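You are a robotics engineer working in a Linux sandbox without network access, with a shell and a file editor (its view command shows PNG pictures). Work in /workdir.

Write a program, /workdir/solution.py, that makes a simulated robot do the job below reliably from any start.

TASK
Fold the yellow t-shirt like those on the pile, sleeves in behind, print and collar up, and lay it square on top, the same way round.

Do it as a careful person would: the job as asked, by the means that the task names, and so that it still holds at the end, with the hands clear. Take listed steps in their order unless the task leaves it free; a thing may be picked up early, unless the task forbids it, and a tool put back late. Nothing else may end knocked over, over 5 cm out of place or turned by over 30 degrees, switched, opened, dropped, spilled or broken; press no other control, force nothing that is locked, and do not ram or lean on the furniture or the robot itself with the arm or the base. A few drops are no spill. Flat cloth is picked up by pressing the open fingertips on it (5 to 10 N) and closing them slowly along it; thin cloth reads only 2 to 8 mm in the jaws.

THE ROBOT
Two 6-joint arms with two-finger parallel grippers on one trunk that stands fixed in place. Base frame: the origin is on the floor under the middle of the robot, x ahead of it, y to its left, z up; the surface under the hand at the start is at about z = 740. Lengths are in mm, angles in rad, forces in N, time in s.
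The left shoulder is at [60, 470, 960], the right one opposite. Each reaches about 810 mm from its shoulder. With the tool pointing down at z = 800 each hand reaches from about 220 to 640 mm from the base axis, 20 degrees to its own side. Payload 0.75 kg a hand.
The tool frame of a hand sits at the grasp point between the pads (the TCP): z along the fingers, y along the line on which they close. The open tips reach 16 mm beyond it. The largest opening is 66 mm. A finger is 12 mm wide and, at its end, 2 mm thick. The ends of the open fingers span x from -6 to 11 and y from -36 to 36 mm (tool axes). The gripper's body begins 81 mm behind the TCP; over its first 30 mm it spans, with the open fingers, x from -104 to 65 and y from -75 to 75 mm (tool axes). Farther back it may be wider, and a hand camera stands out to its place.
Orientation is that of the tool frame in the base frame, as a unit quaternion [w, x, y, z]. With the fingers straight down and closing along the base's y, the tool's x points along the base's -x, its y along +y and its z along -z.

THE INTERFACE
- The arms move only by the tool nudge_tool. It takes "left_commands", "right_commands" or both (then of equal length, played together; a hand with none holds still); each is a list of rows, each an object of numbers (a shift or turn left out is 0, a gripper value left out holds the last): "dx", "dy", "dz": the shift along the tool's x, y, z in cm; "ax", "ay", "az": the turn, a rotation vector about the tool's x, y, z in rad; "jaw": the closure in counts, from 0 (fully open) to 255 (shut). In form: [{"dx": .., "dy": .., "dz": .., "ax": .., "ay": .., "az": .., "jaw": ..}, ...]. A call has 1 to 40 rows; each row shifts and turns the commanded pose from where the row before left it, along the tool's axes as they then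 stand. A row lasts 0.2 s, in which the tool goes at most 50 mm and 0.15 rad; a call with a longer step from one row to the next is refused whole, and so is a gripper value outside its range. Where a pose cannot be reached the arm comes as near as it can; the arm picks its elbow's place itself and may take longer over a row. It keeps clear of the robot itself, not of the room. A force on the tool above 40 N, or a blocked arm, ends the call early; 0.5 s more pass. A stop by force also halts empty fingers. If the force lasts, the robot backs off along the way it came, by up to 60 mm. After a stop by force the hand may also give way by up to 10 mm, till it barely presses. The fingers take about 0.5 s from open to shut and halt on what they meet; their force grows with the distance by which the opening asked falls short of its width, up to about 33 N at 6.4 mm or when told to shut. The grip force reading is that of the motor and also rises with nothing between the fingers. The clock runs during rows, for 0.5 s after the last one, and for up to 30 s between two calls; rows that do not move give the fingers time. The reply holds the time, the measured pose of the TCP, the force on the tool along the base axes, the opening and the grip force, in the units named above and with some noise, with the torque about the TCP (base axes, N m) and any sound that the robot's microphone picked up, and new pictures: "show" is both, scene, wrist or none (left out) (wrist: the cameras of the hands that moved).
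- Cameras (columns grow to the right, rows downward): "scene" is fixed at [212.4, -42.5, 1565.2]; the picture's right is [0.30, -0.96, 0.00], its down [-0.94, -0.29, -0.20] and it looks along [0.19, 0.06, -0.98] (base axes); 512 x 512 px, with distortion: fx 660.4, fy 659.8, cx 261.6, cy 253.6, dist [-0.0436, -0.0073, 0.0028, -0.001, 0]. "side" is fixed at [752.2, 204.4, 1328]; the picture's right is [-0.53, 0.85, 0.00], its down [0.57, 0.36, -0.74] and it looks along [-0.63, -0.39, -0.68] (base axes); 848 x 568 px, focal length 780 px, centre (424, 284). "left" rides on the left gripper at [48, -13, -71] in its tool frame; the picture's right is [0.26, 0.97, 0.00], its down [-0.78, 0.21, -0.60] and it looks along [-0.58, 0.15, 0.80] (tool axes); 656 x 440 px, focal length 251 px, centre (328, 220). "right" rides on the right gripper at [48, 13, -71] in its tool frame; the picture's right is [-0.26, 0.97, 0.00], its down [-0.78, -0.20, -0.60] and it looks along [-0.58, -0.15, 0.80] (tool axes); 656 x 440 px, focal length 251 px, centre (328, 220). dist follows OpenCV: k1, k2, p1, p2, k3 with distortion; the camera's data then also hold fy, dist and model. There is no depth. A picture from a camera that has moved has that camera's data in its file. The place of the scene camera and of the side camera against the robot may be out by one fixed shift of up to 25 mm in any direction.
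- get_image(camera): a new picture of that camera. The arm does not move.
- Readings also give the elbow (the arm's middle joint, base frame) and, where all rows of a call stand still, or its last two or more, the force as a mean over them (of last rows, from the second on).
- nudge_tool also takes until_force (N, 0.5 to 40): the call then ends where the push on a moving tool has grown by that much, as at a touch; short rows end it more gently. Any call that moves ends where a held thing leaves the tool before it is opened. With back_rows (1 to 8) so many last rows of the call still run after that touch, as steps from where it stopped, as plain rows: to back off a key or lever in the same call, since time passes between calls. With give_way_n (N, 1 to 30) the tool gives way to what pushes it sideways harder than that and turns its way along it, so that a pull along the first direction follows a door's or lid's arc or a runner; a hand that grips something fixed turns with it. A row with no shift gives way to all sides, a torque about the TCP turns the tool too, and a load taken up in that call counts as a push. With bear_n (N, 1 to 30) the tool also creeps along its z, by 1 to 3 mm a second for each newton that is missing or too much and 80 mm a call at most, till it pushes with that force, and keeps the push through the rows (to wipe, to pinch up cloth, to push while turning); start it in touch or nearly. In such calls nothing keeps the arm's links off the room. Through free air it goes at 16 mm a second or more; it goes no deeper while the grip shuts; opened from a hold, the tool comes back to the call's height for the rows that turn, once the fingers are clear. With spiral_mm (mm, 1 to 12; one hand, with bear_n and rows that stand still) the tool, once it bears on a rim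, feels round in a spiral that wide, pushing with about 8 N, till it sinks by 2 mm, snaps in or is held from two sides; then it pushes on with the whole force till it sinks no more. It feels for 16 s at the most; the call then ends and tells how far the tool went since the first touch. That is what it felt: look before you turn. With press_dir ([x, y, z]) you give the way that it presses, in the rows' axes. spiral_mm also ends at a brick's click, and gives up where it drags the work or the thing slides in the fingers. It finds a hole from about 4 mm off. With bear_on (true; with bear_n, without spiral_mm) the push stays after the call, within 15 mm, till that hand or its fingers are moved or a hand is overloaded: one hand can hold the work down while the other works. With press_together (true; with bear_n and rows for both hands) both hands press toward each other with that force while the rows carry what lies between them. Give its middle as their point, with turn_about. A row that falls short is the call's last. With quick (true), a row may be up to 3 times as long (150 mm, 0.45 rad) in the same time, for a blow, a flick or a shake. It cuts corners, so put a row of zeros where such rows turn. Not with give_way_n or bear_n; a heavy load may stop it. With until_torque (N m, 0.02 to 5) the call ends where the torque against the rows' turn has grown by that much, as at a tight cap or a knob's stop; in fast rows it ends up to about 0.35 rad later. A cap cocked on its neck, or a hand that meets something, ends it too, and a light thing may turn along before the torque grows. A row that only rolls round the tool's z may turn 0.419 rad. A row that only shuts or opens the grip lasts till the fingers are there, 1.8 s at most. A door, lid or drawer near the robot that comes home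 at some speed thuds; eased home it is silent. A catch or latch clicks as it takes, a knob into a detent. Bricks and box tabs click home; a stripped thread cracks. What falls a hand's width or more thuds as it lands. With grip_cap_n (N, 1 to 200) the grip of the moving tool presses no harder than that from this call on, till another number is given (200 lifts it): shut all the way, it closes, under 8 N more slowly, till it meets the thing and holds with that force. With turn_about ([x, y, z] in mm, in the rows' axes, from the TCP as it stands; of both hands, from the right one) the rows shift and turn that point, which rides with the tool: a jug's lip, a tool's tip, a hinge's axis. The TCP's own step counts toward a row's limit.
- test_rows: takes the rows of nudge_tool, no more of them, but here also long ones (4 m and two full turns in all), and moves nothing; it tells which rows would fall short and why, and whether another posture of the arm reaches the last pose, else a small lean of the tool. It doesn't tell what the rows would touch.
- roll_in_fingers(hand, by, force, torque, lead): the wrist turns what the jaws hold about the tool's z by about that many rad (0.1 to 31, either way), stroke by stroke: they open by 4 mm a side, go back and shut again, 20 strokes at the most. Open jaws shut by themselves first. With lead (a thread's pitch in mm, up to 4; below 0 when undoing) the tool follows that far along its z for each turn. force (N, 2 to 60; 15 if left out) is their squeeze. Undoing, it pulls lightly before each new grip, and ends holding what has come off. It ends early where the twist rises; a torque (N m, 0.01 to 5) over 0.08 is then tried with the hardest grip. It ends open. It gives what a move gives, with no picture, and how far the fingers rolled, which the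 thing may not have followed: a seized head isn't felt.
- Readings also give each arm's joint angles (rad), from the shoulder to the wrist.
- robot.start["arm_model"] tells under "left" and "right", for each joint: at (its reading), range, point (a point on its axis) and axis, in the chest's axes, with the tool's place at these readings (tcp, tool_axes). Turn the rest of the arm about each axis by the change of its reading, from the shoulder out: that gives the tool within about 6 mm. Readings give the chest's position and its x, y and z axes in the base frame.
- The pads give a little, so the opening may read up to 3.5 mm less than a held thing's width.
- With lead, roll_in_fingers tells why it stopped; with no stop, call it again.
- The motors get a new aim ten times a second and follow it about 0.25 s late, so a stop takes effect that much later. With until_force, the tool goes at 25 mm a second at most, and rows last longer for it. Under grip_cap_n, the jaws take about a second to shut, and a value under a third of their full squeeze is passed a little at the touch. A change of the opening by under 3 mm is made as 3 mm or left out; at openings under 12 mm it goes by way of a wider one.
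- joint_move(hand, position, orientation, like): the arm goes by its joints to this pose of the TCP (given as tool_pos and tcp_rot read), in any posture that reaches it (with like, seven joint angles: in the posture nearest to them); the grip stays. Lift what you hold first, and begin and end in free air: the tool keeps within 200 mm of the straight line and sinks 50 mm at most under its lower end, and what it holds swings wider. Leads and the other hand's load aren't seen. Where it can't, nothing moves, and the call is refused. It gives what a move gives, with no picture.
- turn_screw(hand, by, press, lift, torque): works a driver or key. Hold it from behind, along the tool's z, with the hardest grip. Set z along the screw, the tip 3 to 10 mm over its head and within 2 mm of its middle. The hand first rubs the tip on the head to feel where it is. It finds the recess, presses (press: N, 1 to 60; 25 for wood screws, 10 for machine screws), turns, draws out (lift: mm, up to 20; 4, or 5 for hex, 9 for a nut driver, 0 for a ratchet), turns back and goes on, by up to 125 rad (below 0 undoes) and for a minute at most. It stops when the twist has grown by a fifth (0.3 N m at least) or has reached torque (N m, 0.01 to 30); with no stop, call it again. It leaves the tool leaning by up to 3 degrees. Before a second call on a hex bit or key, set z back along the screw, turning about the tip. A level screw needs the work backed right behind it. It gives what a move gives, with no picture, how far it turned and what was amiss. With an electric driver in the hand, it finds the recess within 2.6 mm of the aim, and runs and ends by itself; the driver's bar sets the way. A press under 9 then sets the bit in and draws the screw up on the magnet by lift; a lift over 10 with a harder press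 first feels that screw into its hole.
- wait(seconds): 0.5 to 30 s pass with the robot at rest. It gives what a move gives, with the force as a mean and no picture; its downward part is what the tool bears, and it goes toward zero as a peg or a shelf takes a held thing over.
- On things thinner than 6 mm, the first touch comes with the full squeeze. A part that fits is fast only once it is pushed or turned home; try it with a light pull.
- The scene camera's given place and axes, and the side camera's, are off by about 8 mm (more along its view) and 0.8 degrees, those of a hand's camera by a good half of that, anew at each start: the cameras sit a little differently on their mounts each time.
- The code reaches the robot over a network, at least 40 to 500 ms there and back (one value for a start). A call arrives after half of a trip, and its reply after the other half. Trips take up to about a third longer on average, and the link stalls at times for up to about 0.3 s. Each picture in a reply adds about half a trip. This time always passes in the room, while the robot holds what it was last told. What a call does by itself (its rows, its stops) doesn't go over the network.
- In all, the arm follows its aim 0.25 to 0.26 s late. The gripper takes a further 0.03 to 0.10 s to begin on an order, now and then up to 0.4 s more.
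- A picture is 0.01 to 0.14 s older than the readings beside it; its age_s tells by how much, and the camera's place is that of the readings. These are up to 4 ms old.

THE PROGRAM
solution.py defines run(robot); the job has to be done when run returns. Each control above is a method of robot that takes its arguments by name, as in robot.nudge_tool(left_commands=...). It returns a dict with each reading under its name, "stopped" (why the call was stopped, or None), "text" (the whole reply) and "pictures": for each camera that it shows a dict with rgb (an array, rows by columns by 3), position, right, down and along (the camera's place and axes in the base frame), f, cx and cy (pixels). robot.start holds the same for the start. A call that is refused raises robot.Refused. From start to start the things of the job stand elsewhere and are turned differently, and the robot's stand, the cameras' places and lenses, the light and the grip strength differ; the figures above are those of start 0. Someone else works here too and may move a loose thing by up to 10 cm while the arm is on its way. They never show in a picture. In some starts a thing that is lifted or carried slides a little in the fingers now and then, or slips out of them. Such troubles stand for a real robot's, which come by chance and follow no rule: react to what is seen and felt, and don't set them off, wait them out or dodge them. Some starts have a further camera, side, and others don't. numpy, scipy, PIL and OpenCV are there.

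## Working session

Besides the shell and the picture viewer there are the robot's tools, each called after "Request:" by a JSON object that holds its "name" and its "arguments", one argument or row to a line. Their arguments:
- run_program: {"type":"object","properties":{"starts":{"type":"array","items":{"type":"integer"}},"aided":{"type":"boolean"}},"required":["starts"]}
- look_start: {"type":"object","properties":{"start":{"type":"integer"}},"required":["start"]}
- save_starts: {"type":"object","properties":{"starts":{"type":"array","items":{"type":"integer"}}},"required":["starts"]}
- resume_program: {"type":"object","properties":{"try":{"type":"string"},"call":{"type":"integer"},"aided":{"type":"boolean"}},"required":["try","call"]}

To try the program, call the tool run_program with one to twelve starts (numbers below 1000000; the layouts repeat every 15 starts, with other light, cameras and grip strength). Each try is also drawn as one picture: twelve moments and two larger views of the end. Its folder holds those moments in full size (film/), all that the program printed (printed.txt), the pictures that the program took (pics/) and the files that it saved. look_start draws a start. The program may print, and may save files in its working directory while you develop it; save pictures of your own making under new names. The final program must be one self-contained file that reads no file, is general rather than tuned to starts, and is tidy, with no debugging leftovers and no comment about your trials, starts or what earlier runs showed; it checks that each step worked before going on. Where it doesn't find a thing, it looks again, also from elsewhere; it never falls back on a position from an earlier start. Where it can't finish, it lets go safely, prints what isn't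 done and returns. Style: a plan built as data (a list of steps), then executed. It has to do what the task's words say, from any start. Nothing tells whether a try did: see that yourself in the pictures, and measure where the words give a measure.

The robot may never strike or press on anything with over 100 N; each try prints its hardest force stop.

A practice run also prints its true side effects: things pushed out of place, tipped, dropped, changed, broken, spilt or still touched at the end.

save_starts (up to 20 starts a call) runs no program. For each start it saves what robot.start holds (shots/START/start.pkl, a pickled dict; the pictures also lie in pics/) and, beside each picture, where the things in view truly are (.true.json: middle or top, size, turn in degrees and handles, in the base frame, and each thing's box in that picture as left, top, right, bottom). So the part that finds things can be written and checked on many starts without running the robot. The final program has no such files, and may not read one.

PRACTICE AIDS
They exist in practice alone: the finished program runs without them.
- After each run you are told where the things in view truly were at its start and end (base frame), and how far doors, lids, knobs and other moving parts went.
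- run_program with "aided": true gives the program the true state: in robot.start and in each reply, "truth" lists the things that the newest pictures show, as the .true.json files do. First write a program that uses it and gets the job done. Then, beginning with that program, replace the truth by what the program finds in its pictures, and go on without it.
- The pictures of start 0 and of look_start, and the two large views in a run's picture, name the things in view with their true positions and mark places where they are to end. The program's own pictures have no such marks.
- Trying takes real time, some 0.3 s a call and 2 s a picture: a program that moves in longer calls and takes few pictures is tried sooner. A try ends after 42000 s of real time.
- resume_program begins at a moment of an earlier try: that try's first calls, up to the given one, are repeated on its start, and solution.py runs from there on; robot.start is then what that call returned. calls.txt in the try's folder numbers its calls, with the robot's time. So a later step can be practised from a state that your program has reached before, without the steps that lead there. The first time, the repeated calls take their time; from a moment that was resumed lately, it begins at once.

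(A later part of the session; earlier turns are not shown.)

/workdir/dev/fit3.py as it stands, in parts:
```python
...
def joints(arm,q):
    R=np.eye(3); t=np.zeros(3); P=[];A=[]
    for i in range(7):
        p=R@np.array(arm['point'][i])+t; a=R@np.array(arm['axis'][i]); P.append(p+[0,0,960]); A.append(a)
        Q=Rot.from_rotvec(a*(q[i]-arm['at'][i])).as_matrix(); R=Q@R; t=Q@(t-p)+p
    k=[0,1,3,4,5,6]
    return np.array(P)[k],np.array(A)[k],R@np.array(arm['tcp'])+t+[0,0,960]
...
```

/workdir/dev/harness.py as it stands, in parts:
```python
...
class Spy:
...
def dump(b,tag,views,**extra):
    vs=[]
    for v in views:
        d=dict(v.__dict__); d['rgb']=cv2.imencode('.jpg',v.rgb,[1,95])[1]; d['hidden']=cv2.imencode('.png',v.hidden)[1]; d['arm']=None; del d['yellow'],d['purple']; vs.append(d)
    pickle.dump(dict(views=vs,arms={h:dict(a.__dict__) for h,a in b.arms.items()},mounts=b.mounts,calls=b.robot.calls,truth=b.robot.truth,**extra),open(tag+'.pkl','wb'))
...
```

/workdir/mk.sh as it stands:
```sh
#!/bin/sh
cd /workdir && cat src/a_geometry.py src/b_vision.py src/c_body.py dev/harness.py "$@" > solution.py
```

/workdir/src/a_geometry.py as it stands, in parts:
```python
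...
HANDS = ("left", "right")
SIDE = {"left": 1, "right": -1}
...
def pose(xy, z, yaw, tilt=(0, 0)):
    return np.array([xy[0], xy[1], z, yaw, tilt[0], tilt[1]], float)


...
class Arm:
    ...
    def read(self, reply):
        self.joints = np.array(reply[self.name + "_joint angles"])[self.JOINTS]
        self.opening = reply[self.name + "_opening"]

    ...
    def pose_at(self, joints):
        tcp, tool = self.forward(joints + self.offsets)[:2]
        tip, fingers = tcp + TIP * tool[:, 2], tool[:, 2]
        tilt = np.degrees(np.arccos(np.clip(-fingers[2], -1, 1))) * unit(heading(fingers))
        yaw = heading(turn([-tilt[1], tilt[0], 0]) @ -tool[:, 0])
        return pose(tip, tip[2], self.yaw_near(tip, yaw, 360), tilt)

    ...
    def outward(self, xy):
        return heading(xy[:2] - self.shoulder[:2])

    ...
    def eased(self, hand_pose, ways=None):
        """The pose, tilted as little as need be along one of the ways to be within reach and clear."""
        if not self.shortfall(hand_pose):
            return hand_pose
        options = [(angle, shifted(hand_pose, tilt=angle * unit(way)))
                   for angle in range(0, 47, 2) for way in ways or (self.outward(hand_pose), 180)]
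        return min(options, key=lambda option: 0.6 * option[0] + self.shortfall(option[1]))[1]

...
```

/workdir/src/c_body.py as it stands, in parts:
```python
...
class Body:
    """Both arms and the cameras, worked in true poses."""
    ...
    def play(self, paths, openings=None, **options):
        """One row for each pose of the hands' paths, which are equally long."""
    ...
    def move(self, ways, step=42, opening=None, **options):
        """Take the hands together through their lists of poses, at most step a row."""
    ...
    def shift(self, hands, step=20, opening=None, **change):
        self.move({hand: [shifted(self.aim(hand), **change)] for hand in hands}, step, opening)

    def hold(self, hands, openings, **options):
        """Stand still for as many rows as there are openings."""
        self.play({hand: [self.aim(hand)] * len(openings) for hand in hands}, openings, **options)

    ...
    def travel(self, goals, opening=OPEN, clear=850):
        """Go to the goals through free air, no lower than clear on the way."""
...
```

View /workdir/tmp/m.png

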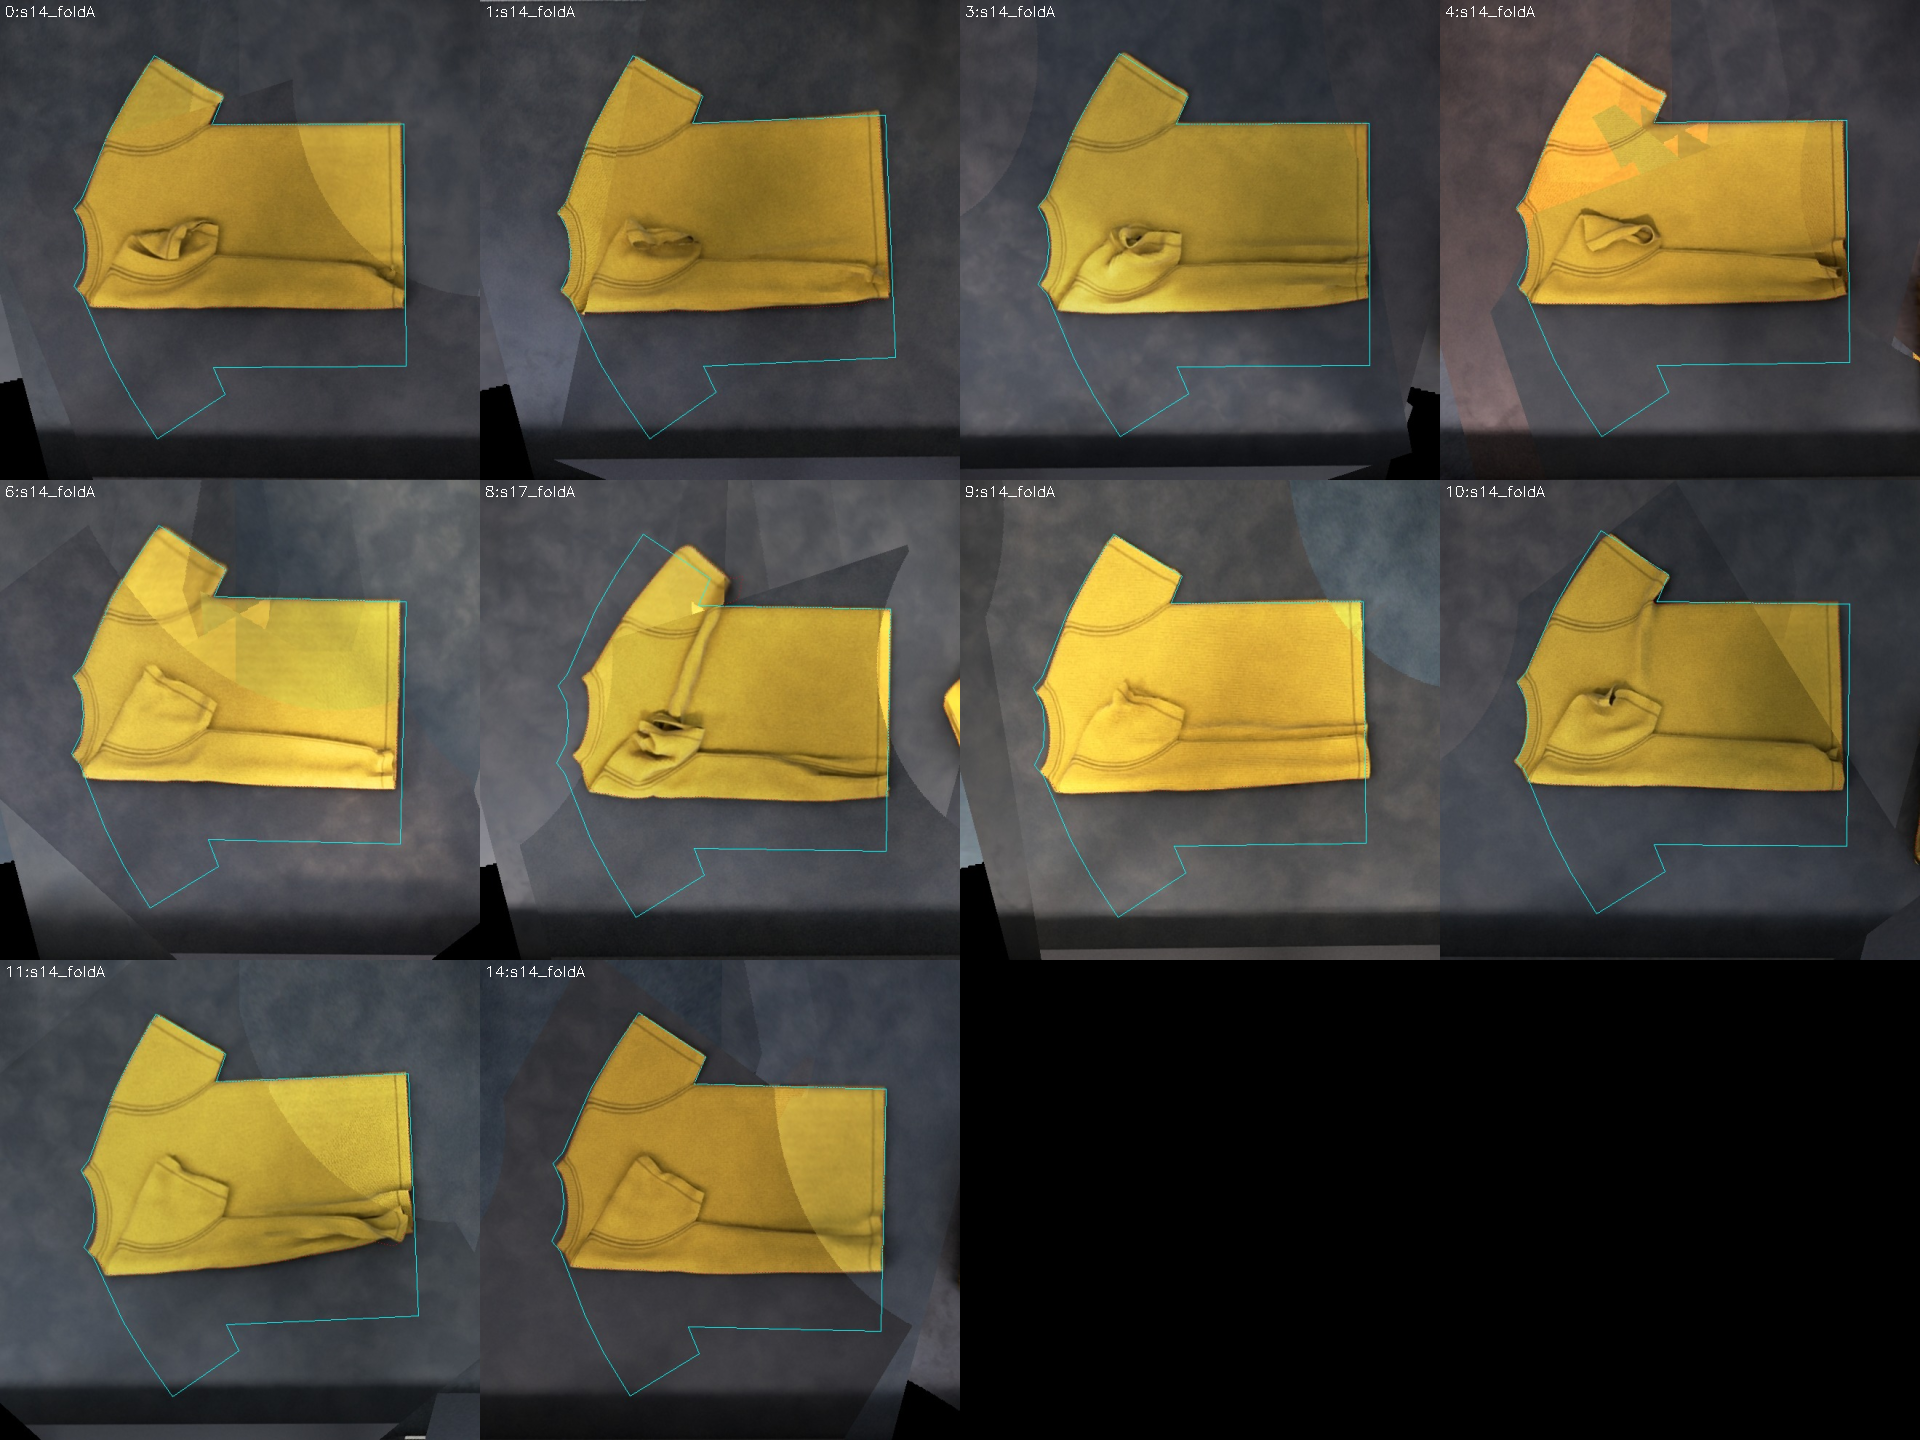

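```bash
cd /workdir && python3 - <<'E'
import cv2,glob,numpy as np
ims=[]
for s in [0,1,3,4,6,8,9,10,11,14]:
    im=cv2.imread(glob.glob(f'runs/008_start{s}/s*_foldB.jpg')[0])[190:470,70:590].copy(); cv2.putText(im,str(s),(4,16),0,.6,(255,255,255),1); ims.append(im)
ims+=[ims[0]*0]*2
cv2.imwrite('tmp/m.png',np.vstack([np.hstack(ims[k:k+3]) for k in range(0,12,3)]))
E
cat runs/008_start14/log.txt | cut -c1-230
```

```text
((0.6, -10, 5), (0, -10, 5), 28, 30)
cal [454.  149.4] 13.760553262491108 0.9829201101928374 {'left': array([-0.8,  0.2, -0.6,  1.9,  1.3, -1.3]), 'right': array([ 0.4,  0. ,  0.1, -1.9,  0.1, -1.3])} {'scene': array([-15.7,  12.6,  28.5,   0.1,   0.3,  -1. ]), 'righ
TRUTH cal calls 40 {'centre': [462.0, 153.0, 742.0], 'top_z': 748.0, 'lies_open': 1.0} [[4.0, -164.0, 742.0], [6.0, 169.0, 742.0], [353.0, 254.0, 743.0], [351.0, -251.0, 743.0], [439.0, 1.0, 742.0]]
start frame [454.5 149.6] 13.7 1.0
TRUTH start calls 79 {'centre': [462.0, 153.0, 742.0], 'top_z': 748.0, 'lies_open': 1.0} [[4.0, -164.0, 742.0], [5.0, 169.0, 742.0], [352.0, 254.0, 743.0], [350.0, -251.0, 743.0], [439.0, 1.0, 742.0]]
#82 t=83 w=7106 <module>>slide>move r [302.8 -25.4 764.9   4.    0.5   0.6] e[3.5 1.9 7.4] Fz2.4 o9.5 | l [496.3 360.1 761.9 -60.8   0.5  -0.2] e[3.4 0.4 4.4] Fz2.2 o9.5
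#83 t=84 w=7107 <module>>slide>settle r [301.  -27.6 757.8   4.    0.2   0. ] e[5.2 1.6 7.7] Fz1.8 o9.5 | l [493.6 359.9 758.5 -60.9   0.4  -0.1] e[4.1 0.5 5.4] Fz2.6 o9.5
#84 t=85 w=7108 <module>>slide>settle r [299.5 -27.7 756.5   3.8  -0.2   0. ] e[5.4 1.2 6.7] Fz3.5 o9.5
#85 t=90 w=7189 _run_code><module>>slide r [630.6 -66.7 748.1  80.3  29.7  21.5] e[-4.7  4.8 -1.4] Fz5.4 o9.2 | l [306.2 217.2 742.5  15.3   1.1  -0.1] e[ 7.5  3.1 -7. ] Fz8.2 o9.5
#86 t=92 w=7207 slide>shift>move r [627.5 -71.1 770.2  80.4  28.4  20.4] e[ -7.8   0.4 -24.3] Fz-4.3 o9.5 | l [298.8 220.4 776.7  15.4  -0.1   1.2] e[  0.1   6.3 -17.8] Fz-3.3 o9.5
#88 t=96 w=7213 look>travel>hold l [ 433.5  373.9 1028.2  -89.9   -0.    -0.2] e[ -3.5  -0.2 -11.8] Fz-3.3 o65.9 | r [ 437.4 -131.8 1019.9   89.4    3.2    3.4] e[  0.4  -5.8 -20.1] Fz-3.4 o65.6
#94 t=99 w=7218 look>travel>hold l [ 437.7  373.7 1025.7  -89.9   -0.1  -17. ] e[  0.7  -0.3 -14.3] Fz2.5 o65.9 | r [ 436.5 -128.2 1025.1   89.6   -0.7   16.9] e[ -0.5  -2.2 -14.9] Fz3.0 o65.6
#98 t=101 w=7221 look>travel>hold l [ 436.1  374.1 1029.4  -89.7    0.2  -34. ] e[ -0.9  -0.  -10.6] Fz1.4 o65.9 | r [ 433.9 -128.3 1024.9   89.6   -0.5   33.7] e[ -3.1  -2.4 -15.1] Fz0.7 o65.6
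turned frame [497.7 123.6] 88.5 0.82
TRUTH turned calls 100 {'centre': [499.0, 135.0, 742.0], 'top_z': 749.0, 'lies_open': 1.0} [[8.0, -167.0, 742.0], [8.0, 163.0, 742.0], [356.0, 251.0, 743.0], [349.0, -253.0, 742.0], [440.0, -2.0, 742.0]]
A left local [0.6 2.7] -0.3 1.0
A right local [2.2 6.3] 0.8 1.0
#105 t=108 w=7231 side_fold>pinch>move l [266.8 214.6 748.8 -59.1  -0.3  11.2] e[ 2.6  2.8 -9.7] Fz2.3 o28.1 | r [329.8 -89.  753.2  88.8   4.7   0.1] e[-2.1 -6.6 -5.3] Fz1.5 o27.5
#106 t=108 w=7234 side_fold>pinch>settle l [263.1 215.7 752.1 -58.6  -1.4  12.3] e[  1.5   6.7 -16.1] Fz-5.0 o28.1 | r [332.2 -80.6 757.7  89.4   5.3   0.2] e[-1.8 -4.9 -6.1] Fz1.9 o27.5
#107 t=109 w=7235 side_fold>pinch>settle l [264.7 211.3 758.3 -59.7  -0.9  11.3] e[  2.    6.1 -16.4] Fz-4.0 o28.1 | r [331.4 -82.2 757.7  89.4   5.   -0.2] e[-2.2 -4.7 -6.9] Fz1.8 o27.5
#108 t=110 w=7237 pinch>shift>move l [266.7 207.8 757.6 -59.7  -0.3  10.3] e[ 4.   2.6 -9.1] Fz2.9 o28.1 | r [331.6 -81.4 752.3  89.5   5.1  -0.1] e[-2.  -4.  -4.2] Fz1.9 o27.5
#109 t=111 w=7240 side_fold>pinch>settle l [266.3 209.3 750.5 -59.5  -0.5  10.7] e[ 6.1  0.1 -9. ] Fz2.6 o28.1 | r [331.8 -81.  750.5  89.5   5.1   0. ] e[-2.1 -2.6 -4.2] Fz2.2 o27.5
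#110 t=112 w=7241 side_fold>pinch>settle l [265.4 210.1 750.3 -59.4  -0.6  10.9] e[ 7.4 -1.6 -9.2] Fz1.6 o28.1
#111 t=113 w=7243 side_fold>pinch>settle l [263.9 212.3 749.4 -59.4  -0.8  11.1] e[  7.1  -1.1 -10.3] Fz0.9 o28.1
#112 t=115 w=7257 side_fold>pinch>hold l [263.4 213.1 741.9 -59.5  -0.7  10.9] e[  6.6  -0.4 -17.9] Fz16.3 o28.1 | r [331.5 -79.7 742.2  89.8   5.2   0.1] e[ -2.3  -1.4 -12.6] Fz14.2 o27.8
#115 t=122 w=7378 side_fold>pinch>hold l [263.5 214.4 741.7 -59.5  -0.5  11.5] e[  6.7   1.  -18.1] Fz9.2 o2.7 | r [334.5 -77.6 742.5  89.6   5.5   0.4] e[  0.7   0.8 -12.3] Fz9.4 o2.7
#118 t=127 w=7453 <module>>side_fold>move l [518.3 206.2 744.9 -59.4 -12.6   2.4] e[ -0.9  -1.6 -12.8] Fz10.7 o2.7 | r [442.6 -75.5 745.2  89.6 -16.9   9.6] e[-4.8  5.  -9.3] Fz11.2 o2.2
#119 t=128 w=7472 <module>>side_fold>settle l [517.7 206.7 745.8 -59.7 -13.1   2. ] e[ -2.4  -2.7 -23.8] Fz3.4 o2.7 | r [444.1 -79.9 745.9  89.8 -17.1   8.9] e[ -8.2   5.6 -17.9] Fz4.4 o2.2
#120 t=129 w=7490 <module>>side_fold>settle l [516.3 209.5 747.5 -59.8 -13.6   2.6] e[ -5.3  -1.  -34.1] Fz-3.0 o2.7 | r [448.7 -85.6 750.   89.6 -17.3   8.5] e[ -7.    0.6 -22.3] Fz2.1 o2.2
#123 t=131 w=7516 <module>>side_fold>hold l [516.2 211.9 748.6 -59.6 -13.9   2.7] e[ -5.4   1.5 -32.9] Fz-1.2 o19.7 | r [449.5 -86.6 750.2  89.6 -17.1   8.1] e[ -6.1  -0.5 -22.2] Fz1.8 o20.0
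#126 t=132 w=7537 <module>>side_fold>move l [525.1 211.4 788.1 -59.7 -14.3   2.8] e[ -6.4   2.5 -37.3] Fz-3.2 o19.7 | r [457.8 -95.9 777.   89.5 -18.2   7.4] e[-10.6  -3.5 -38.1] Fz-2.3 o20.0
#128 t=135 w=7546 look>travel>hold l [ 437.   371.9 1014.3  -89.7   -0.6   -0.3] e[ -0.8  -1.7 -25.7] Fz2.9 o65.9 | r [ 435.1 -133.8 1005.7   90.1    2.8    3.4] e[ -2.6  -7.4 -34.3] Fz-3.2 o65.6
foldA frame [489.8 126.8] 88.7 0.89
TRUTH foldA calls 142 {'centre': [522.0, 132.0, 744.0], 'top_z': 762.0, 'lies_open': 0.79} [[6.0, -168.0, 742.0], [8.0, 33.0, 751.0], [335.0, -59.0, 759.0], [350.0, -250.0, 742.0], [435.0, 3.0, 742.0]]
#144 t=148 w=7563 slide>travel>hold r [438.5  -3.4 809.6  57.4   5.2   5.1] e[ 6.9  6.3 15.1] Fz0.4 o10.5 | l [447.2 295.2 802.1 -28.7   1.2   0.1] e[8.5 4.9 7.6] Fz2.2 o9.7
#145 t=149 w=7565 <module>>slide>move r [441.2   0.  777.8  57.4   5.7   5.7] e[ 9.5  9.7 20.3] Fz2.6 o10.5 | l [446.1 295.4 764.7 -28.7   1.1   0.3] e[7.4 5.1 7.2] Fz1.6 o9.7
#146 t=150 w=7571 <module>>slide>settle r [428.8 -10.3 756.5  57.9   3.4   4.2] e[ 6.6  9.  11. ] Fz0.2 o10.5 | l [440.  290.5 756.9 -28.9   0.3  -0.2] e[8.8 5.3 6.6] Fz3.1 o9.7
#147 t=151 w=7583 <module>>slide>settle r [430.4  -9.6 755.8  57.7   3.5   4.7] e[5.4 9.1 9.3] Fz1.1 o10.5
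#148 t=155 w=7648 _run_code><module>>slide r [308.8  35.8 745.3  58.1   1.    1.9] e[28.8 11.6 -4.2] Fz9.1 o10.3 | l [298.6 329.  743.7 -27.2  -1.1  -0.7] e[18.6 -1.2 -5.8] Fz7.5 o9.7
#149 t=156 w=7668 slide>shift>move r [291.4  31.1 766.   59.   -0.6  -0.5] e[ 11.4   6.8 -28.5] Fz-3.4 o10.5 | l [285.4 334.7 780.6 -27.3  -3.4   0.2] e[  5.4   4.5 -13.9] Fz-3.7 o9.7
#151 t=160 w=7674 look>travel>hold l [ 274.1  416.7 1023.8  -89.9    0.2    0.2] e[ -0.9   1.7 -16.2] Fz-3.1 o65.9 | r [ 275.8  -77.1 1019.6   89.9    1.7    0.4] e[  0.8   7.9 -20.4] Fz2.1 o65.3
#157 t=162 w=7678 look>travel>hold l [ 278.9  418.  1029.4  -89.7    1.5  -17.3] e[  3.9   3.  -10.6] Fz0.9 o65.9 | r [ 275.1  -76.9 1020.9   90.2    1.7   17.3] e[  0.1   8.1 -19.1] Fz1.8 o65.3
#161 t=165 w=7682 look>travel>hold l [ 277.4  417.8 1030.7  -90.3    1.5  -33.8] e[ 2.4  2.7 -9.3] Fz3.1 o65.9 | r [ 274.7  -78.  1020.4   90.6    1.2   34.4] e[ -0.3   7.  -19.6] Fz1.3 o65.3
slid frame [348.8 162.1] 93.3 0.88
TRUTH slid calls 163 {'centre': [381.0, 173.0, 744.0], 'top_z': 761.0, 'lies_open': 0.8} [[6.0, -167.0, 742.0], [19.0, 40.0, 748.0], [336.0, -63.0, 757.0], [350.0, -256.0, 743.0], [440.0, -3.0, 742.0]]
B left local [-2.1  1. ] 0.7 1.0
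B right local [-1.4  2.3] -0.3 1.0
#168 t=174 w=7696 side_fold>pinch>move l [587.  262.2 755.1  61.3  -3.3   2.5] e[ 8.9  6.3 -3.4] Fz1.9 o27.8 | r [529.  -32.7 748.3  93.2  -6.2  36.2] e[  7.    9.9 -10.2] Fz2.9 o28.4
#169 t=175 w=7705 side_fold>pinch>settle l [574.2 258.1 748.1  61.7  -5.5   2.9] e[  5.1   8.6 -13.8] Fz0.0 o27.8 | r [519.1 -39.2 747.4  93.1  -7.2  35.8] e[  4.   13.3 -21.3] Fz-4.0 o28.4
#170 t=176 w=7714 side_fold>pinch>settle l [574.2 258.1 748.1  61.7  -5.5   2.9] e[  1.3  10.8 -24.3] Fz-4.3 o27.8 | r [521.5 -44.2 756.1  93.2  -7.3  35.6] e[  3.4  11.7 -23.7] Fz-4.5 o28.4
#171 t=177 w=7718 pinch>shift>move l [577.6 256.6 747.7  61.7  -4.6   2.5] e[  4.6   9.4 -16.6] Fz-1.7 o27.8 | r [521.9 -44.4 756.2  93.1  -7.2  35.5] e[  3.9  11.5 -15.6] Fz0.1 o28.4
#172 t=178 w=7724 side_fold>pinch>settle l [577.3 255.9 747.7  61.8  -4.7   2.3] e[  3.8   9.4 -19.4] Fz-1.9 o27.8 | r [525.4 -43.  756.5  92.9  -6.2  36. ] e[ 7.2 11.1 -9.6] Fz2.3 o28.4
#173 t=179 w=7731 side_fold>pinch>settle l [576.2 255.1 748.9  61.7  -4.8   2.4] e[  2.    8.7 -21. ] Fz-2.0 o27.8 | r [525.8 -42.7 754.4  93.2  -6.1  36.1] e[11.  11.  -5.8] Fz2.8 o28.4
#174 t=180 w=7738 side_fold>pinch>settle l [577.8 254.4 749.3  61.2  -4.4   2.2] e[  1.8   7.2 -22.2] Fz-4.4 o27.8 | r [519.8 -42.9 748.3  92.9  -7.2  35.5] e[ 8.7 10.7 -8. ] Fz2.4 o28.4
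#175 t=182 w=7764 side_fold>pinch>hold l [582.2 252.6 746.1  61.2  -3.    1.6] e[  6.1   5.4 -25.5] Fz1.6 o27.8 | r [523.3 -41.  747.1  92.8  -6.7  35.8] e[12.3 12.6 -9.2] Fz9.1 o27.8
#178 t=189 w=7886 side_fold>pinch>hold l [584.8 253.1 741.9  61.1  -2.3   1.7] e[  8.7   5.9 -29.6] Fz9.1 o3.0 | r [525.2 -30.3 747.8  93.2  -6.1  36.7] e[14.1 23.4 -8.4] Fz11.5 o2.7
#181 t=194 w=7965 <module>>side_fold>move l [356.  243.3 746.8  62.3  26.7   3.2] e[ 23.4   4.6 -15.1] Fz23.4 o3.0 | r [432.9 -13.6 753.3  92.8  24.1  40.3] e[22.  23.2 -6.6] Fz5.0 o1.9
#182 t=195 w=7985 <module>>side_fold>settle l [339.1 240.5 747.2  61.   23.8   3.9] e[ 18.4   6.4 -26.7] Fz3.0 o3.0 | r [414.7 -23.7 753.1  93.4  22.8  38.2] e[ 15.8  25.1 -13.3] Fz0.5 o2.2
#183 t=196 w=7998 <module>>side_fold>settle l [326.4 241.1 751.4  60.7  22.6   4.1] e[ 12.2   8.9 -34.5] Fz-3.6 o2.7 | r [409.5 -29.6 752.2  93.5  22.3  37.6] e[ 14.3  31.3 -21. ] Fz-2.1 o2.2
#186 t=197 w=8023 <module>>side_fold>hold l [325.4 241.8 752.1  60.1  22.8   4.1] e[ 11.2   9.6 -33.8] Fz-2.9 o19.7 | r [410.3 -30.  755.2  93.7  22.3  37.9] e[ 15.1  30.8 -18. ] Fz1.7 o19.4
#189 t=199 w=8043 <module>>side_fold>move l [309.  239.5 793.9  60.7  22.7   4.3] e[ 11.4   9.8 -33.7] Fz-3.5 o19.7 | r [389.5 -57.5 778.7  94.1  21.5  37. ] e[ 11.8  29.4 -26.6] Fz-4.3 o19.7
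#191 t=205 w=8059 look>travel>hold l [ 290.9  420.  1001.5  -89.7    0.3    0.1] e[  2.1   7.9 -38.5] Fz-2.8 o65.6 | r [ 312.3  -66.1 1022.    91.4   -2.1    0.1] e[ 23.4  21.7 -18. ] Fz-4.0 o65.6
foldB frame [349.  169.3] 90.2 0.26
TRUTH foldB calls 205 {'centre': [350.0, 164.0, 748.0], 'top_z': 779.0, 'lies_open': 0.5} [[9.0, -42.0, 761.0], [8.0, 11.0, 750.0], [310.0, -22.0, 760.0], [322.0, 11.0, 778.0], [421.0, 5.0, 742.0]]
```

View /workdir/tmp/m.png

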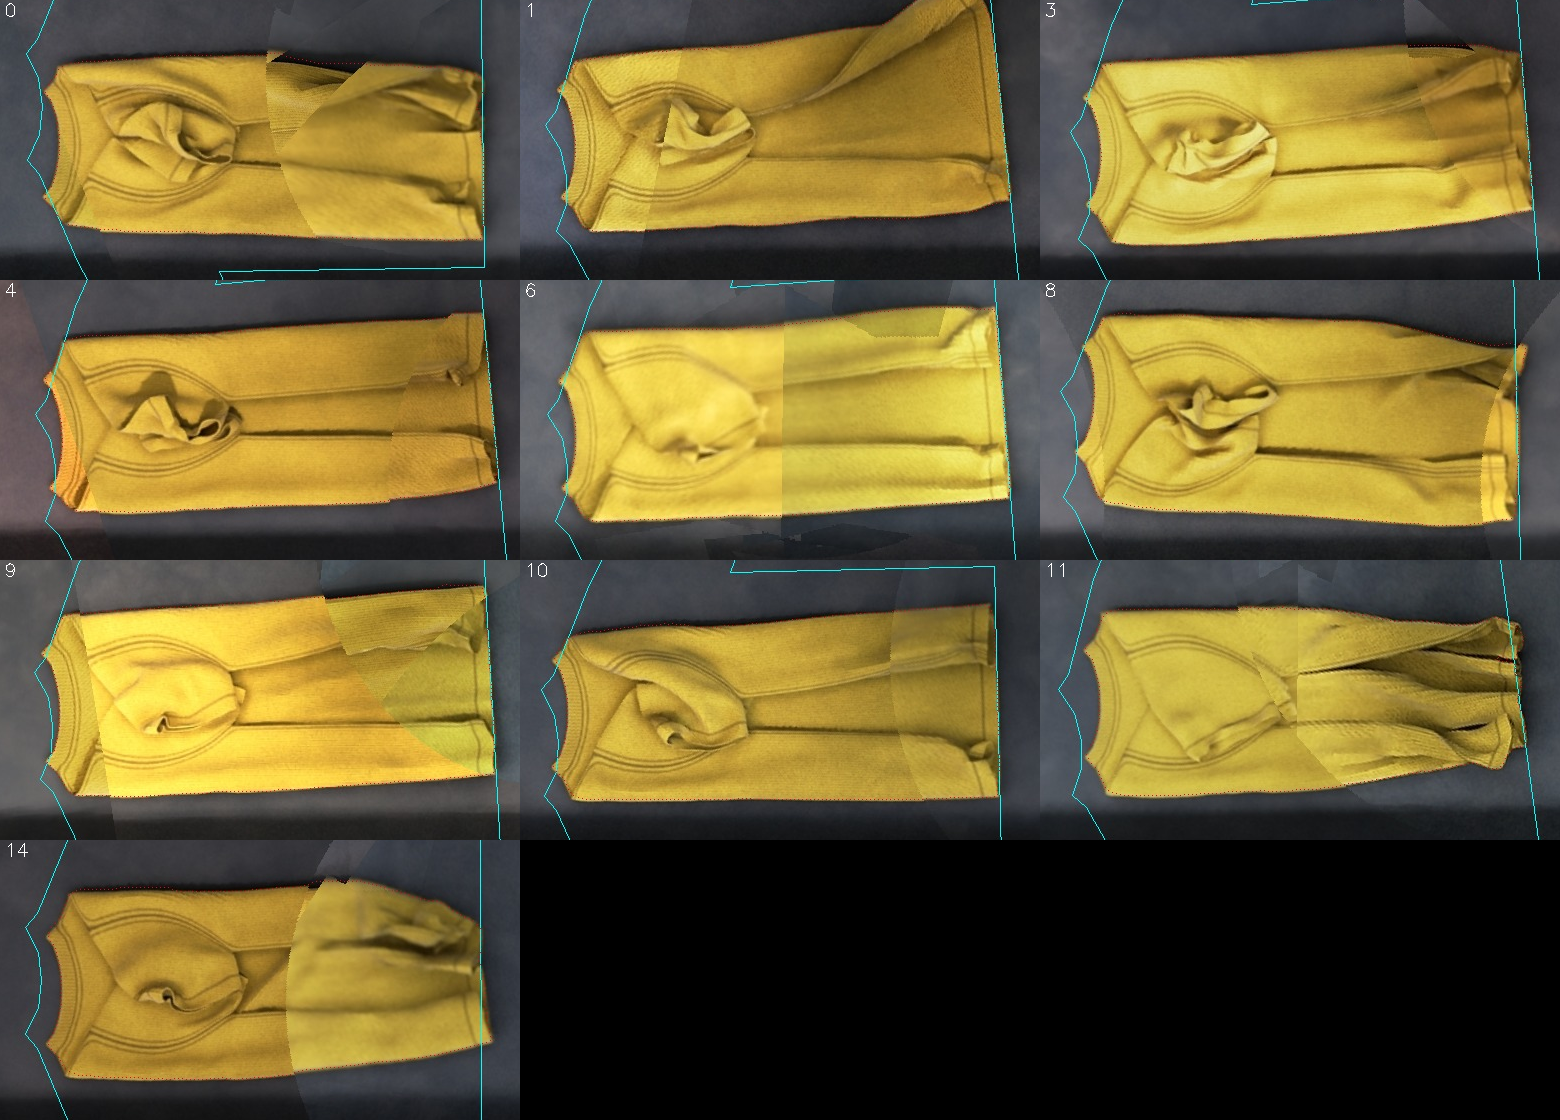

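```bash
cd /workdir && cat > dev/e8.py <<'E'
def run(robot):
    b=Body(Spy(robot)); rng=np.random.default_rng(1); D=[]
    def rec(tag):
        l=b.robot.last
        D.append(dict(tag=tag,t=l['time_s'],text=l['text'],**{h:dict(c=a.command.copy(),q=a.joints.copy(),F=l[h+'_wrist_force'],T=l[h+'_ft_torque'],p=l[h+'_tool_pos'],r=l[h+'_tcp_rot']) for h,a in b.arms.items()}))
    rec('start'); b.hold(HANDS,[None]*4); rec('hold')
    for k in range(14):
        g={}
        for h,a in b.arms.items():
            xy=np.array([rng.uniform(290,580),SIDE[h]*rng.uniform(120,420)]); g[h]=a.eased(pose(xy,rng.uniform(840,900),a.outward(xy)+rng.uniform(-70,70),rng.uniform(-15,15,2)))
        b.move({h:[g[h]] for h in g}); rec('move'); b.hold(HANDS,[None]*5); rec('hold')
        for j in range(3):
            b.play({h:[a.pose_at(a.command+rng.normal(0,1,6)*np.radians([.6,.6,.8,1.5,1.5,1.5]))]*4 for h,a in b.arms.items()}); rec('small')
    for P in ((400,400),(330,330),(560,420)):
        b.travel({'left':pose(P,770,0),'right':pose((400,-200),950,0)},opening=28); rec('above')
        for z in (745,738,731,724,717,724,731,738,745,760):
            b.play({'left':[pose(P,z,0)]*4}); rec('press')
    b.hold(['left'],[None]*10,bear_n=7); rec('bear'); print(b.robot.last['text'][:330])
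    b.hold(['left'],[None]*3); rec('after'); b.shift(['left'],z=60); rec('up')
    pickle.dump(dict(D=D,arms={h:a.__dict__ for h,a in b.arms.items()}),open('d.pkl','wb'))
E
./mk.sh dev/e8.py
```

```text
(no output)
```

Request:
{"name": "run_program", "arguments": {
  "starts": [1,2,6],
  "aided": true
}}

```text
start 1: the program crashed; ended at 134 s after 77 calls; force stops 1, the hardest at 40 N; side effects: none; picture: runs/009_start1/film.png
truly, at the start (base frame, mm): yellow t-shirt middle [427.0, -38.0, 742.0], its own corners (two of the hem, then the upper outer ends) [[200.0, -210.0, 742.0], [192.0, 123.0, 742.0], [536.0, 217.0, 743.0], [548.0, -288.0, 743.0]], the middle of its top edge [630.0, -33.0, 742.0], 100% lying open; folded yellow t-shirt middle [373.0, -454.0, 792.0], turned -113.0 degrees; folded yellow t-shirt middle [380.0, -459.0, 771.0], turned -112.0 degrees; folded yellow t-shirt middle [376.0, -449.0, 750.0], turned -114.0 degrees
truly, at the end (base frame, mm): yellow t-shirt middle [427.0, -38.0, 742.0], its own corners (two of the hem, then the upper outer ends) [[200.0, -210.0, 742.0], [192.0, 123.0, 742.0], [536.0, 217.0, 743.0], [548.0, -288.0, 743.0]], the middle of its top edge [630.0, -33.0, 742.0], 100% lying open; folded yellow t-shirt middle [373.0, -454.0, 792.0], turned -113.0 degrees; folded yellow t-shirt middle [380.0, -459.0, 771.0], turned -112.0 degrees; folded yellow t-shirt middle [376.0, -449.0, 750.0], turned -114.0 degrees
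!! ['_run_module_as_main', '_run_code', '<module>'] stopped in row 3 (left hand): the force on the tool passed its limit at 40 N (the readings
Traceback (most recent call last):
  File "solution.py", line 640, in run
    b.play({'left':[pose(P,z,0)]*4}); rec('press')
    ~~~~~~^^^^^^^^^^^^^^^^^^^^^^^^^^
  File "solution.py", line 590, in play
    try: _play(self,paths,openings,**o)
         ~~~~~^^^^^^^^^^^^^^^^^^^^^^^^^
  File "solution.py", line 464, in play
    raise Stopped(reply["stopped"])
<run_path>.Stopped: stopped in row 3 (left hand): the force on the tool passed its limit at 40 N (the readings are from after the stop); the commanded pose is now the measured one

start 2: the program crashed; ended at 151 s after 77 calls; force stops 1, the hardest at 41 N; side effects: none; picture: runs/009_start2/film.png
truly, at the start (base frame, mm): yellow t-shirt middle [441.0, -34.0, 742.0], its own corners (two of the hem, then the upper outer ends) [[199.0, -184.0, 742.0], [221.0, 148.0, 742.0], [573.0, 210.0, 743.0], [538.0, -293.0, 743.0]], the middle of its top edge [643.0, -47.0, 742.0], 100% lying open; folded yellow t-shirt middle [368.0, -488.0, 792.0], turned -88.0 degrees; folded yellow t-shirt middle [380.0, -488.0, 771.0], turned -87.0 degrees; folded yellow t-shirt middle [373.0, -484.0, 750.0], turned -89.0 degrees
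truly, at the end (base frame, mm): yellow t-shirt middle [441.0, -34.0, 742.0], its own corners (two of the hem, then the upper outer ends) [[199.0, -184.0, 742.0], [221.0, 148.0, 742.0], [573.0, 210.0, 743.0], [538.0, -293.0, 743.0]], the middle of its top edge [643.0, -47.0, 742.0], 100% lying open; folded yellow t-shirt middle [368.0, -488.0, 792.0], turned -88.0 degrees; folded yellow t-shirt middle [380.0, -488.0, 771.0], turned -87.0 degrees; folded yellow t-shirt middle [373.0, -484.0, 750.0], turned -89.0 degrees
!! ['_run_module_as_main', '_run_code', '<module>'] stopped in row 4 (left hand): the force on the tool passed its limit at 41 N (the readings
Traceback (most recent call last):
  File "solution.py", line 640, in run
    b.play({'left':[pose(P,z,0)]*4}); rec('press')
    ~~~~~~^^^^^^^^^^^^^^^^^^^^^^^^^^
  File "solution.py", line 590, in play
    try: _play(self,paths,openings,**o)
         ~~~~~^^^^^^^^^^^^^^^^^^^^^^^^^
  File "solution.py", line 464, in play
    raise Stopped(reply["stopped"])
<run_path>.Stopped: stopped in row 4 (left hand): the force on the tool passed its limit at 41 N (the readings are from after the stop); the commanded pose is now the measured one

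start 6: the program crashed; ended at 133 s after 77 calls; force stops 1, the hardest at 41 N; side effects: none; picture: runs/009_start6/film.png
truly, at the start (base frame, mm): yellow t-shirt middle [427.0, -68.0, 742.0], its own corners (two of the hem, then the upper outer ends) [[196.0, -235.0, 742.0], [195.0, 98.0, 742.0], [542.0, 184.0, 743.0], [542.0, -320.0, 743.0]], the middle of its top edge [630.0, -68.0, 742.0], 100% lying open; folded yellow t-shirt middle [437.0, -528.0, 792.0], turned -115.0 degrees; folded yellow t-shirt middle [443.0, -531.0, 771.0], turned -114.0 degrees; folded yellow t-shirt middle [440.0, -522.0, 750.0], turned -117.0 degrees
truly, at the end (base frame, mm): yellow t-shirt middle [427.0, -68.0, 742.0], its own corners (two of the hem, then the upper outer ends) [[196.0, -235.0, 742.0], [195.0, 98.0, 742.0], [542.0, 184.0, 743.0], [542.0, -320.0, 743.0]], the middle of its top edge [630.0, -68.0, 742.0], 100% lying open; folded yellow t-shirt middle [437.0, -528.0, 792.0], turned -115.0 degrees; folded yellow t-shirt middle [443.0, -531.0, 771.0], turned -114.0 degrees; folded yellow t-shirt middle [440.0, -522.0, 750.0], turned -117.0 degrees
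!! ['_run_module_as_main', '_run_code', '<module>'] stopped in row 3 (left hand): the force on the tool passed its limit at 41 N (the readings
Traceback (most recent call last):
  File "solution.py", line 640, in run
    b.play({'left':[pose(P,z,0)]*4}); rec('press')
    ~~~~~~^^^^^^^^^^^^^^^^^^^^^^^^^^
  File "solution.py", line 590, in play
    try: _play(self,paths,openings,**o)
         ~~~~~^^^^^^^^^^^^^^^^^^^^^^^^^
  File "solution.py", line 464, in play
    raise Stopped(reply["stopped"])
<run_path>.Stopped: stopped in row 3 (left hand): the force on the tool passed its limit at 41 N (the readings are from after the stop); the commanded pose is now the measured one
```

```bash
cd /workdir && tail -n 12 runs/009_start1/log.txt | cut -c1-200; python3 - <<'E'
s=open('dev/e8.py').read()
s=s.replace("for z in (745,738,731,724,717,724,731,738,745,760):\n            b.play({'left':[pose(P,z,0)]*4}); rec('press')","""for z in (755,745,740,736,732,728,725,728,732,736,740,745,760):
            try: b.play({'left':[pose(P,z,0)]*4}); rec('press')
            except Stopped: rec('stop'); break
            if b.robot.last['left_wrist_force'][2]>22: break""")
s=s.replace("    b.hold(['left'],[None]*10,bear_n=7)","    b.play({'left':[pose(P,755,0)]*4}); rec('pre'); b.hold(['left'],[None]*10,bear_n=7)")
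s=s.replace("b.shift(['left'],z=60); rec('up')","b.shift(['left'],z=60); rec('up'); b.shift(['left'],z=-20); rec('down')")
open('dev/e8.py','w').write(s)
E
./mk.sh dev/e8.py
```

```text
#65 t=112 w=8811 _run_module_as_main>_run_code><module> l [485.4 407.3 904.9  39.3  16.2  -9.1] e[-6.6 -5.3 -8.9] Fz-3.5 o65.9 | r [ 590.4 -233.7  876.2  -21.4   12.8   -3.7] e[-1.8 -0.9 -0.1] Fz-0.6 
#66 t=113 w=8812 _run_module_as_main>_run_code><module> l [486.1 407.6 911.2  38.6  17.2  -8.1] e[-4.6 -0.8 -8.1] Fz-3.2 o65.9 | r [ 581.5 -237.4  867.9  -22.5   10.    -4.9] e[1.  1.1 1.1] Fz0.7 o65.
#67 t=117 w=8815 _run_code><module>>move l [441.9 254.3 876.8  15.1  -8.7  -0.9] e[-1.8  0.8  1.9] Fz-0.8 o65.9 | r [ 322.7 -273.7  885.8  106.3   -0.9   -6. ] e[ 4.3  0.3 -1.6] Fz-1.2 o65.9
#68 t=119 w=8816 _run_code><module>>hold l [442.4 254.  876.8  15.1  -8.6  -0.9] e[-1.3  0.6  2. ] Fz0.1 o65.9 | r [ 321.8 -274.4  885.4  106.4   -1.1   -6.2] e[ 3.4 -0.5 -2.1] Fz-1.2 o65.9
#69 t=120 w=8817 _run_module_as_main>_run_code><module> l [439.8 252.9 879.5  14.3  -9.    0. ] e[-1.9  1.3 -1.6] Fz-2.5 o65.9 | r [ 319.4 -266.8  884.7  108.1   -1.1   -4.5] e[ 3.  -0.4  0. ] Fz0.6 o
#70 t=122 w=8818 _run_module_as_main>_run_code><module> l [440.3 251.7 882.   14.7  -9.3  -1.2] e[-5.4 -0.8 -9.1] Fz-3.2 o65.9 | r [ 328.5 -262.9  886.1  109.4    1.2   -3.1] e[-0.   1.6 -1.7] Fz-0.5 
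#71 t=123 w=8819 _run_module_as_main>_run_code><module> l [446.  259.3 892.6  12.7  -7.1   0.5] e[-3.8  1.2 -8.9] Fz-2.8 o65.9 | r [ 321.7 -277.1  881.3  108.4   -1.    -4.8] e[ 1.6  2.9 -0.1] Fz-0.1 
#74 t=130 w=8824 _run_module_as_main>_run_code><module> l [402.4 392.9 746.    0.1   0.3  -1.3] e[ 2.4 -7.1  1. ] Fz2.9 o28.0
#75 t=131 w=8825 _run_module_as_main>_run_code><module> l [402.8 392.9 740.4   0.    0.4  -1.3] e[ 2.8 -7.1  2.4] Fz6.5 o28.1
#76 t=133 w=8826 _run_module_as_main>_run_code><module> l [402.9 393.6 740.1   0.1   0.4  -1.3] e[ 2.9 -6.4  9.1] Fz24.9 o28.3
   !! stopped in row 3 (left hand): the force on the tool passed its limit at 40 N (the readings are from after the stop); the commanded pose is now the measured one
#77 t=134 w=8827 _run_module_as_main>_run_code><module> l [402.9 393.4 740.4   0.2   0.4  -1.4] e[0. 0. 0.] Fz5.4 o28.1
```

Request:
{"name": "run_program", "arguments": {
  "starts": [1,2,6]
}}

```text
start 1: the program ran to its end; ended at 168 s after 100 calls; force stops 0; side effects: none; picture: runs/010_start1/film.png
truly, at the start (base frame, mm): yellow t-shirt middle [427.0, -38.0, 742.0], its own corners (two of the hem, then the upper outer ends) [[200.0, -210.0, 742.0], [192.0, 123.0, 742.0], [536.0, 217.0, 743.0], [548.0, -288.0, 743.0]], the middle of its top edge [630.0, -33.0, 742.0], 100% lying open; folded yellow t-shirt middle [373.0, -454.0, 792.0], turned -113.0 degrees; folded yellow t-shirt middle [380.0, -459.0, 771.0], turned -112.0 degrees; folded yellow t-shirt middle [376.0, -449.0, 750.0], turned -114.0 degrees
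truly, at the end (base frame, mm): yellow t-shirt middle [427.0, -38.0, 742.0], its own corners (two of the hem, then the upper outer ends) [[200.0, -210.0, 742.0], [192.0, 123.0, 742.0], [536.0, 217.0, 743.0], [548.0, -288.0, 743.0]], the middle of its top edge [630.0, -33.0, 742.0], 100% lying open; folded yellow t-shirt middle [373.0, -454.0, 792.0], turned -113.0 degrees; folded yellow t-shirt middle [380.0, -459.0, 771.0], turned -112.0 degrees; folded yellow t-shirt middle [376.0, -449.0, 750.0], turned -114.0 degrees
time_s: 164.5
left_tool_pos: [559.5, 415.0, 756.3]
left_tcp_rot: [-0.002, -0.002, 1.0, -0.01]
left_wrist_force: [-5.3, 1.8, 11.5]
left_mean force: [-2.71, 0.67, 5.09]
left_ft_torque: [-0.15, 0.21, -0.08]
left_opening: 27.9
left_grip_force: 0.1
left_joint angles: [0.103, 0.798, 0.0, 1.379, 0.023, 0.967, 0.093]
left_elbow: [315.1,

start 2: the program ran to its end; ended at 202 s after 107 calls; force stops 0; side effects: none; picture: runs/010_start2/film.png
truly, at the start (base frame, mm): yellow t-shirt middle [441.0, -34.0, 742.0], its own corners (two of the hem, then the upper outer ends) [[199.0, -184.0, 742.0], [221.0, 148.0, 742.0], [573.0, 210.0, 743.0], [538.0, -293.0, 743.0]], the middle of its top edge [643.0, -47.0, 742.0], 100% lying open; folded yellow t-shirt middle [368.0, -488.0, 792.0], turned -88.0 degrees; folded yellow t-shirt middle [380.0, -488.0, 771.0], turned -87.0 degrees; folded yellow t-shirt middle [373.0, -484.0, 750.0], turned -89.0 degrees
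truly, at the end (base frame, mm): yellow t-shirt middle [441.0, -34.0, 742.0], its own corners (two of the hem, then the upper outer ends) [[199.0, -184.0, 742.0], [221.0, 148.0, 742.0], [573.0, 210.0, 743.0], [538.0, -293.0, 743.0]], the middle of its top edge [643.0, -47.0, 742.0], 100% lying open; folded yellow t-shirt middle [368.0, -488.0, 792.0], turned -88.0 degrees; folded yellow t-shirt middle [380.0, -488.0, 771.0], turned -87.0 degrees; folded yellow t-shirt middle [373.0, -484.0, 750.0], turned -89.0 degrees
time_s: 197.5
left_tool_pos: [561.4, 414.6, 756.3]
left_tcp_rot: [0.002, 0.0, 1.0, -0.007]
left_wrist_force: [-6.4, -0.2, 12.1]
left_mean force: [-2.35, 0.62, 5.96]
left_ft_torque: [0.21, -0.07, 0.15]
left_opening: 28.1
left_grip_force: 0.2
left_joint angles: [0.105, 0.799, 0.0, 1.375, 0.017, 0.963, 0.093]
left_elbow: [315.1, 44

start 6: the program ran to its end; ended at 177 s after 106 calls; force stops 0; side effects: none; picture: runs/010_start6/film.png
truly, at the start (base frame, mm): yellow t-shirt middle [427.0, -68.0, 742.0], its own corners (two of the hem, then the upper outer ends) [[196.0, -235.0, 742.0], [195.0, 98.0, 742.0], [542.0, 184.0, 743.0], [542.0, -320.0, 743.0]], the middle of its top edge [630.0, -68.0, 742.0], 100% lying open; folded yellow t-shirt middle [437.0, -528.0, 792.0], turned -115.0 degrees; folded yellow t-shirt middle [443.0, -531.0, 771.0], turned -114.0 degrees; folded yellow t-shirt middle [440.0, -522.0, 750.0], turned -117.0 degrees
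truly, at the end (base frame, mm): yellow t-shirt middle [427.0, -68.0, 742.0], its own corners (two of the hem, then the upper outer ends) [[196.0, -235.0, 742.0], [195.0, 98.0, 742.0], [542.0, 184.0, 743.0], [542.0, -320.0, 743.0]], the middle of its top edge [630.0, -68.0, 742.0], 100% lying open; folded yellow t-shirt middle [437.0, -528.0, 792.0], turned -115.0 degrees; folded yellow t-shirt middle [443.0, -531.0, 771.0], turned -114.0 degrees; folded yellow t-shirt middle [440.0, -522.0, 750.0], turned -117.0 degrees
time_s: 173.3
left_tool_pos: [561.3, 419.9, 757.0]
left_tcp_rot: [0.002, -0.007, 1.0, -0.011]
left_wrist_force: [-5.8, 1.6, 10.2]
left_mean force: [-2.17, 0.24, 2.62]
left_ft_torque: [0.13, 0.24, 0.06]
left_opening: 28.1
left_grip_force: 0.0
left_joint angles: [0.091, 0.796, 0.0, 1.381, 0.026, 0.96, 0.089]
left_elbow: [315.0, 44
```

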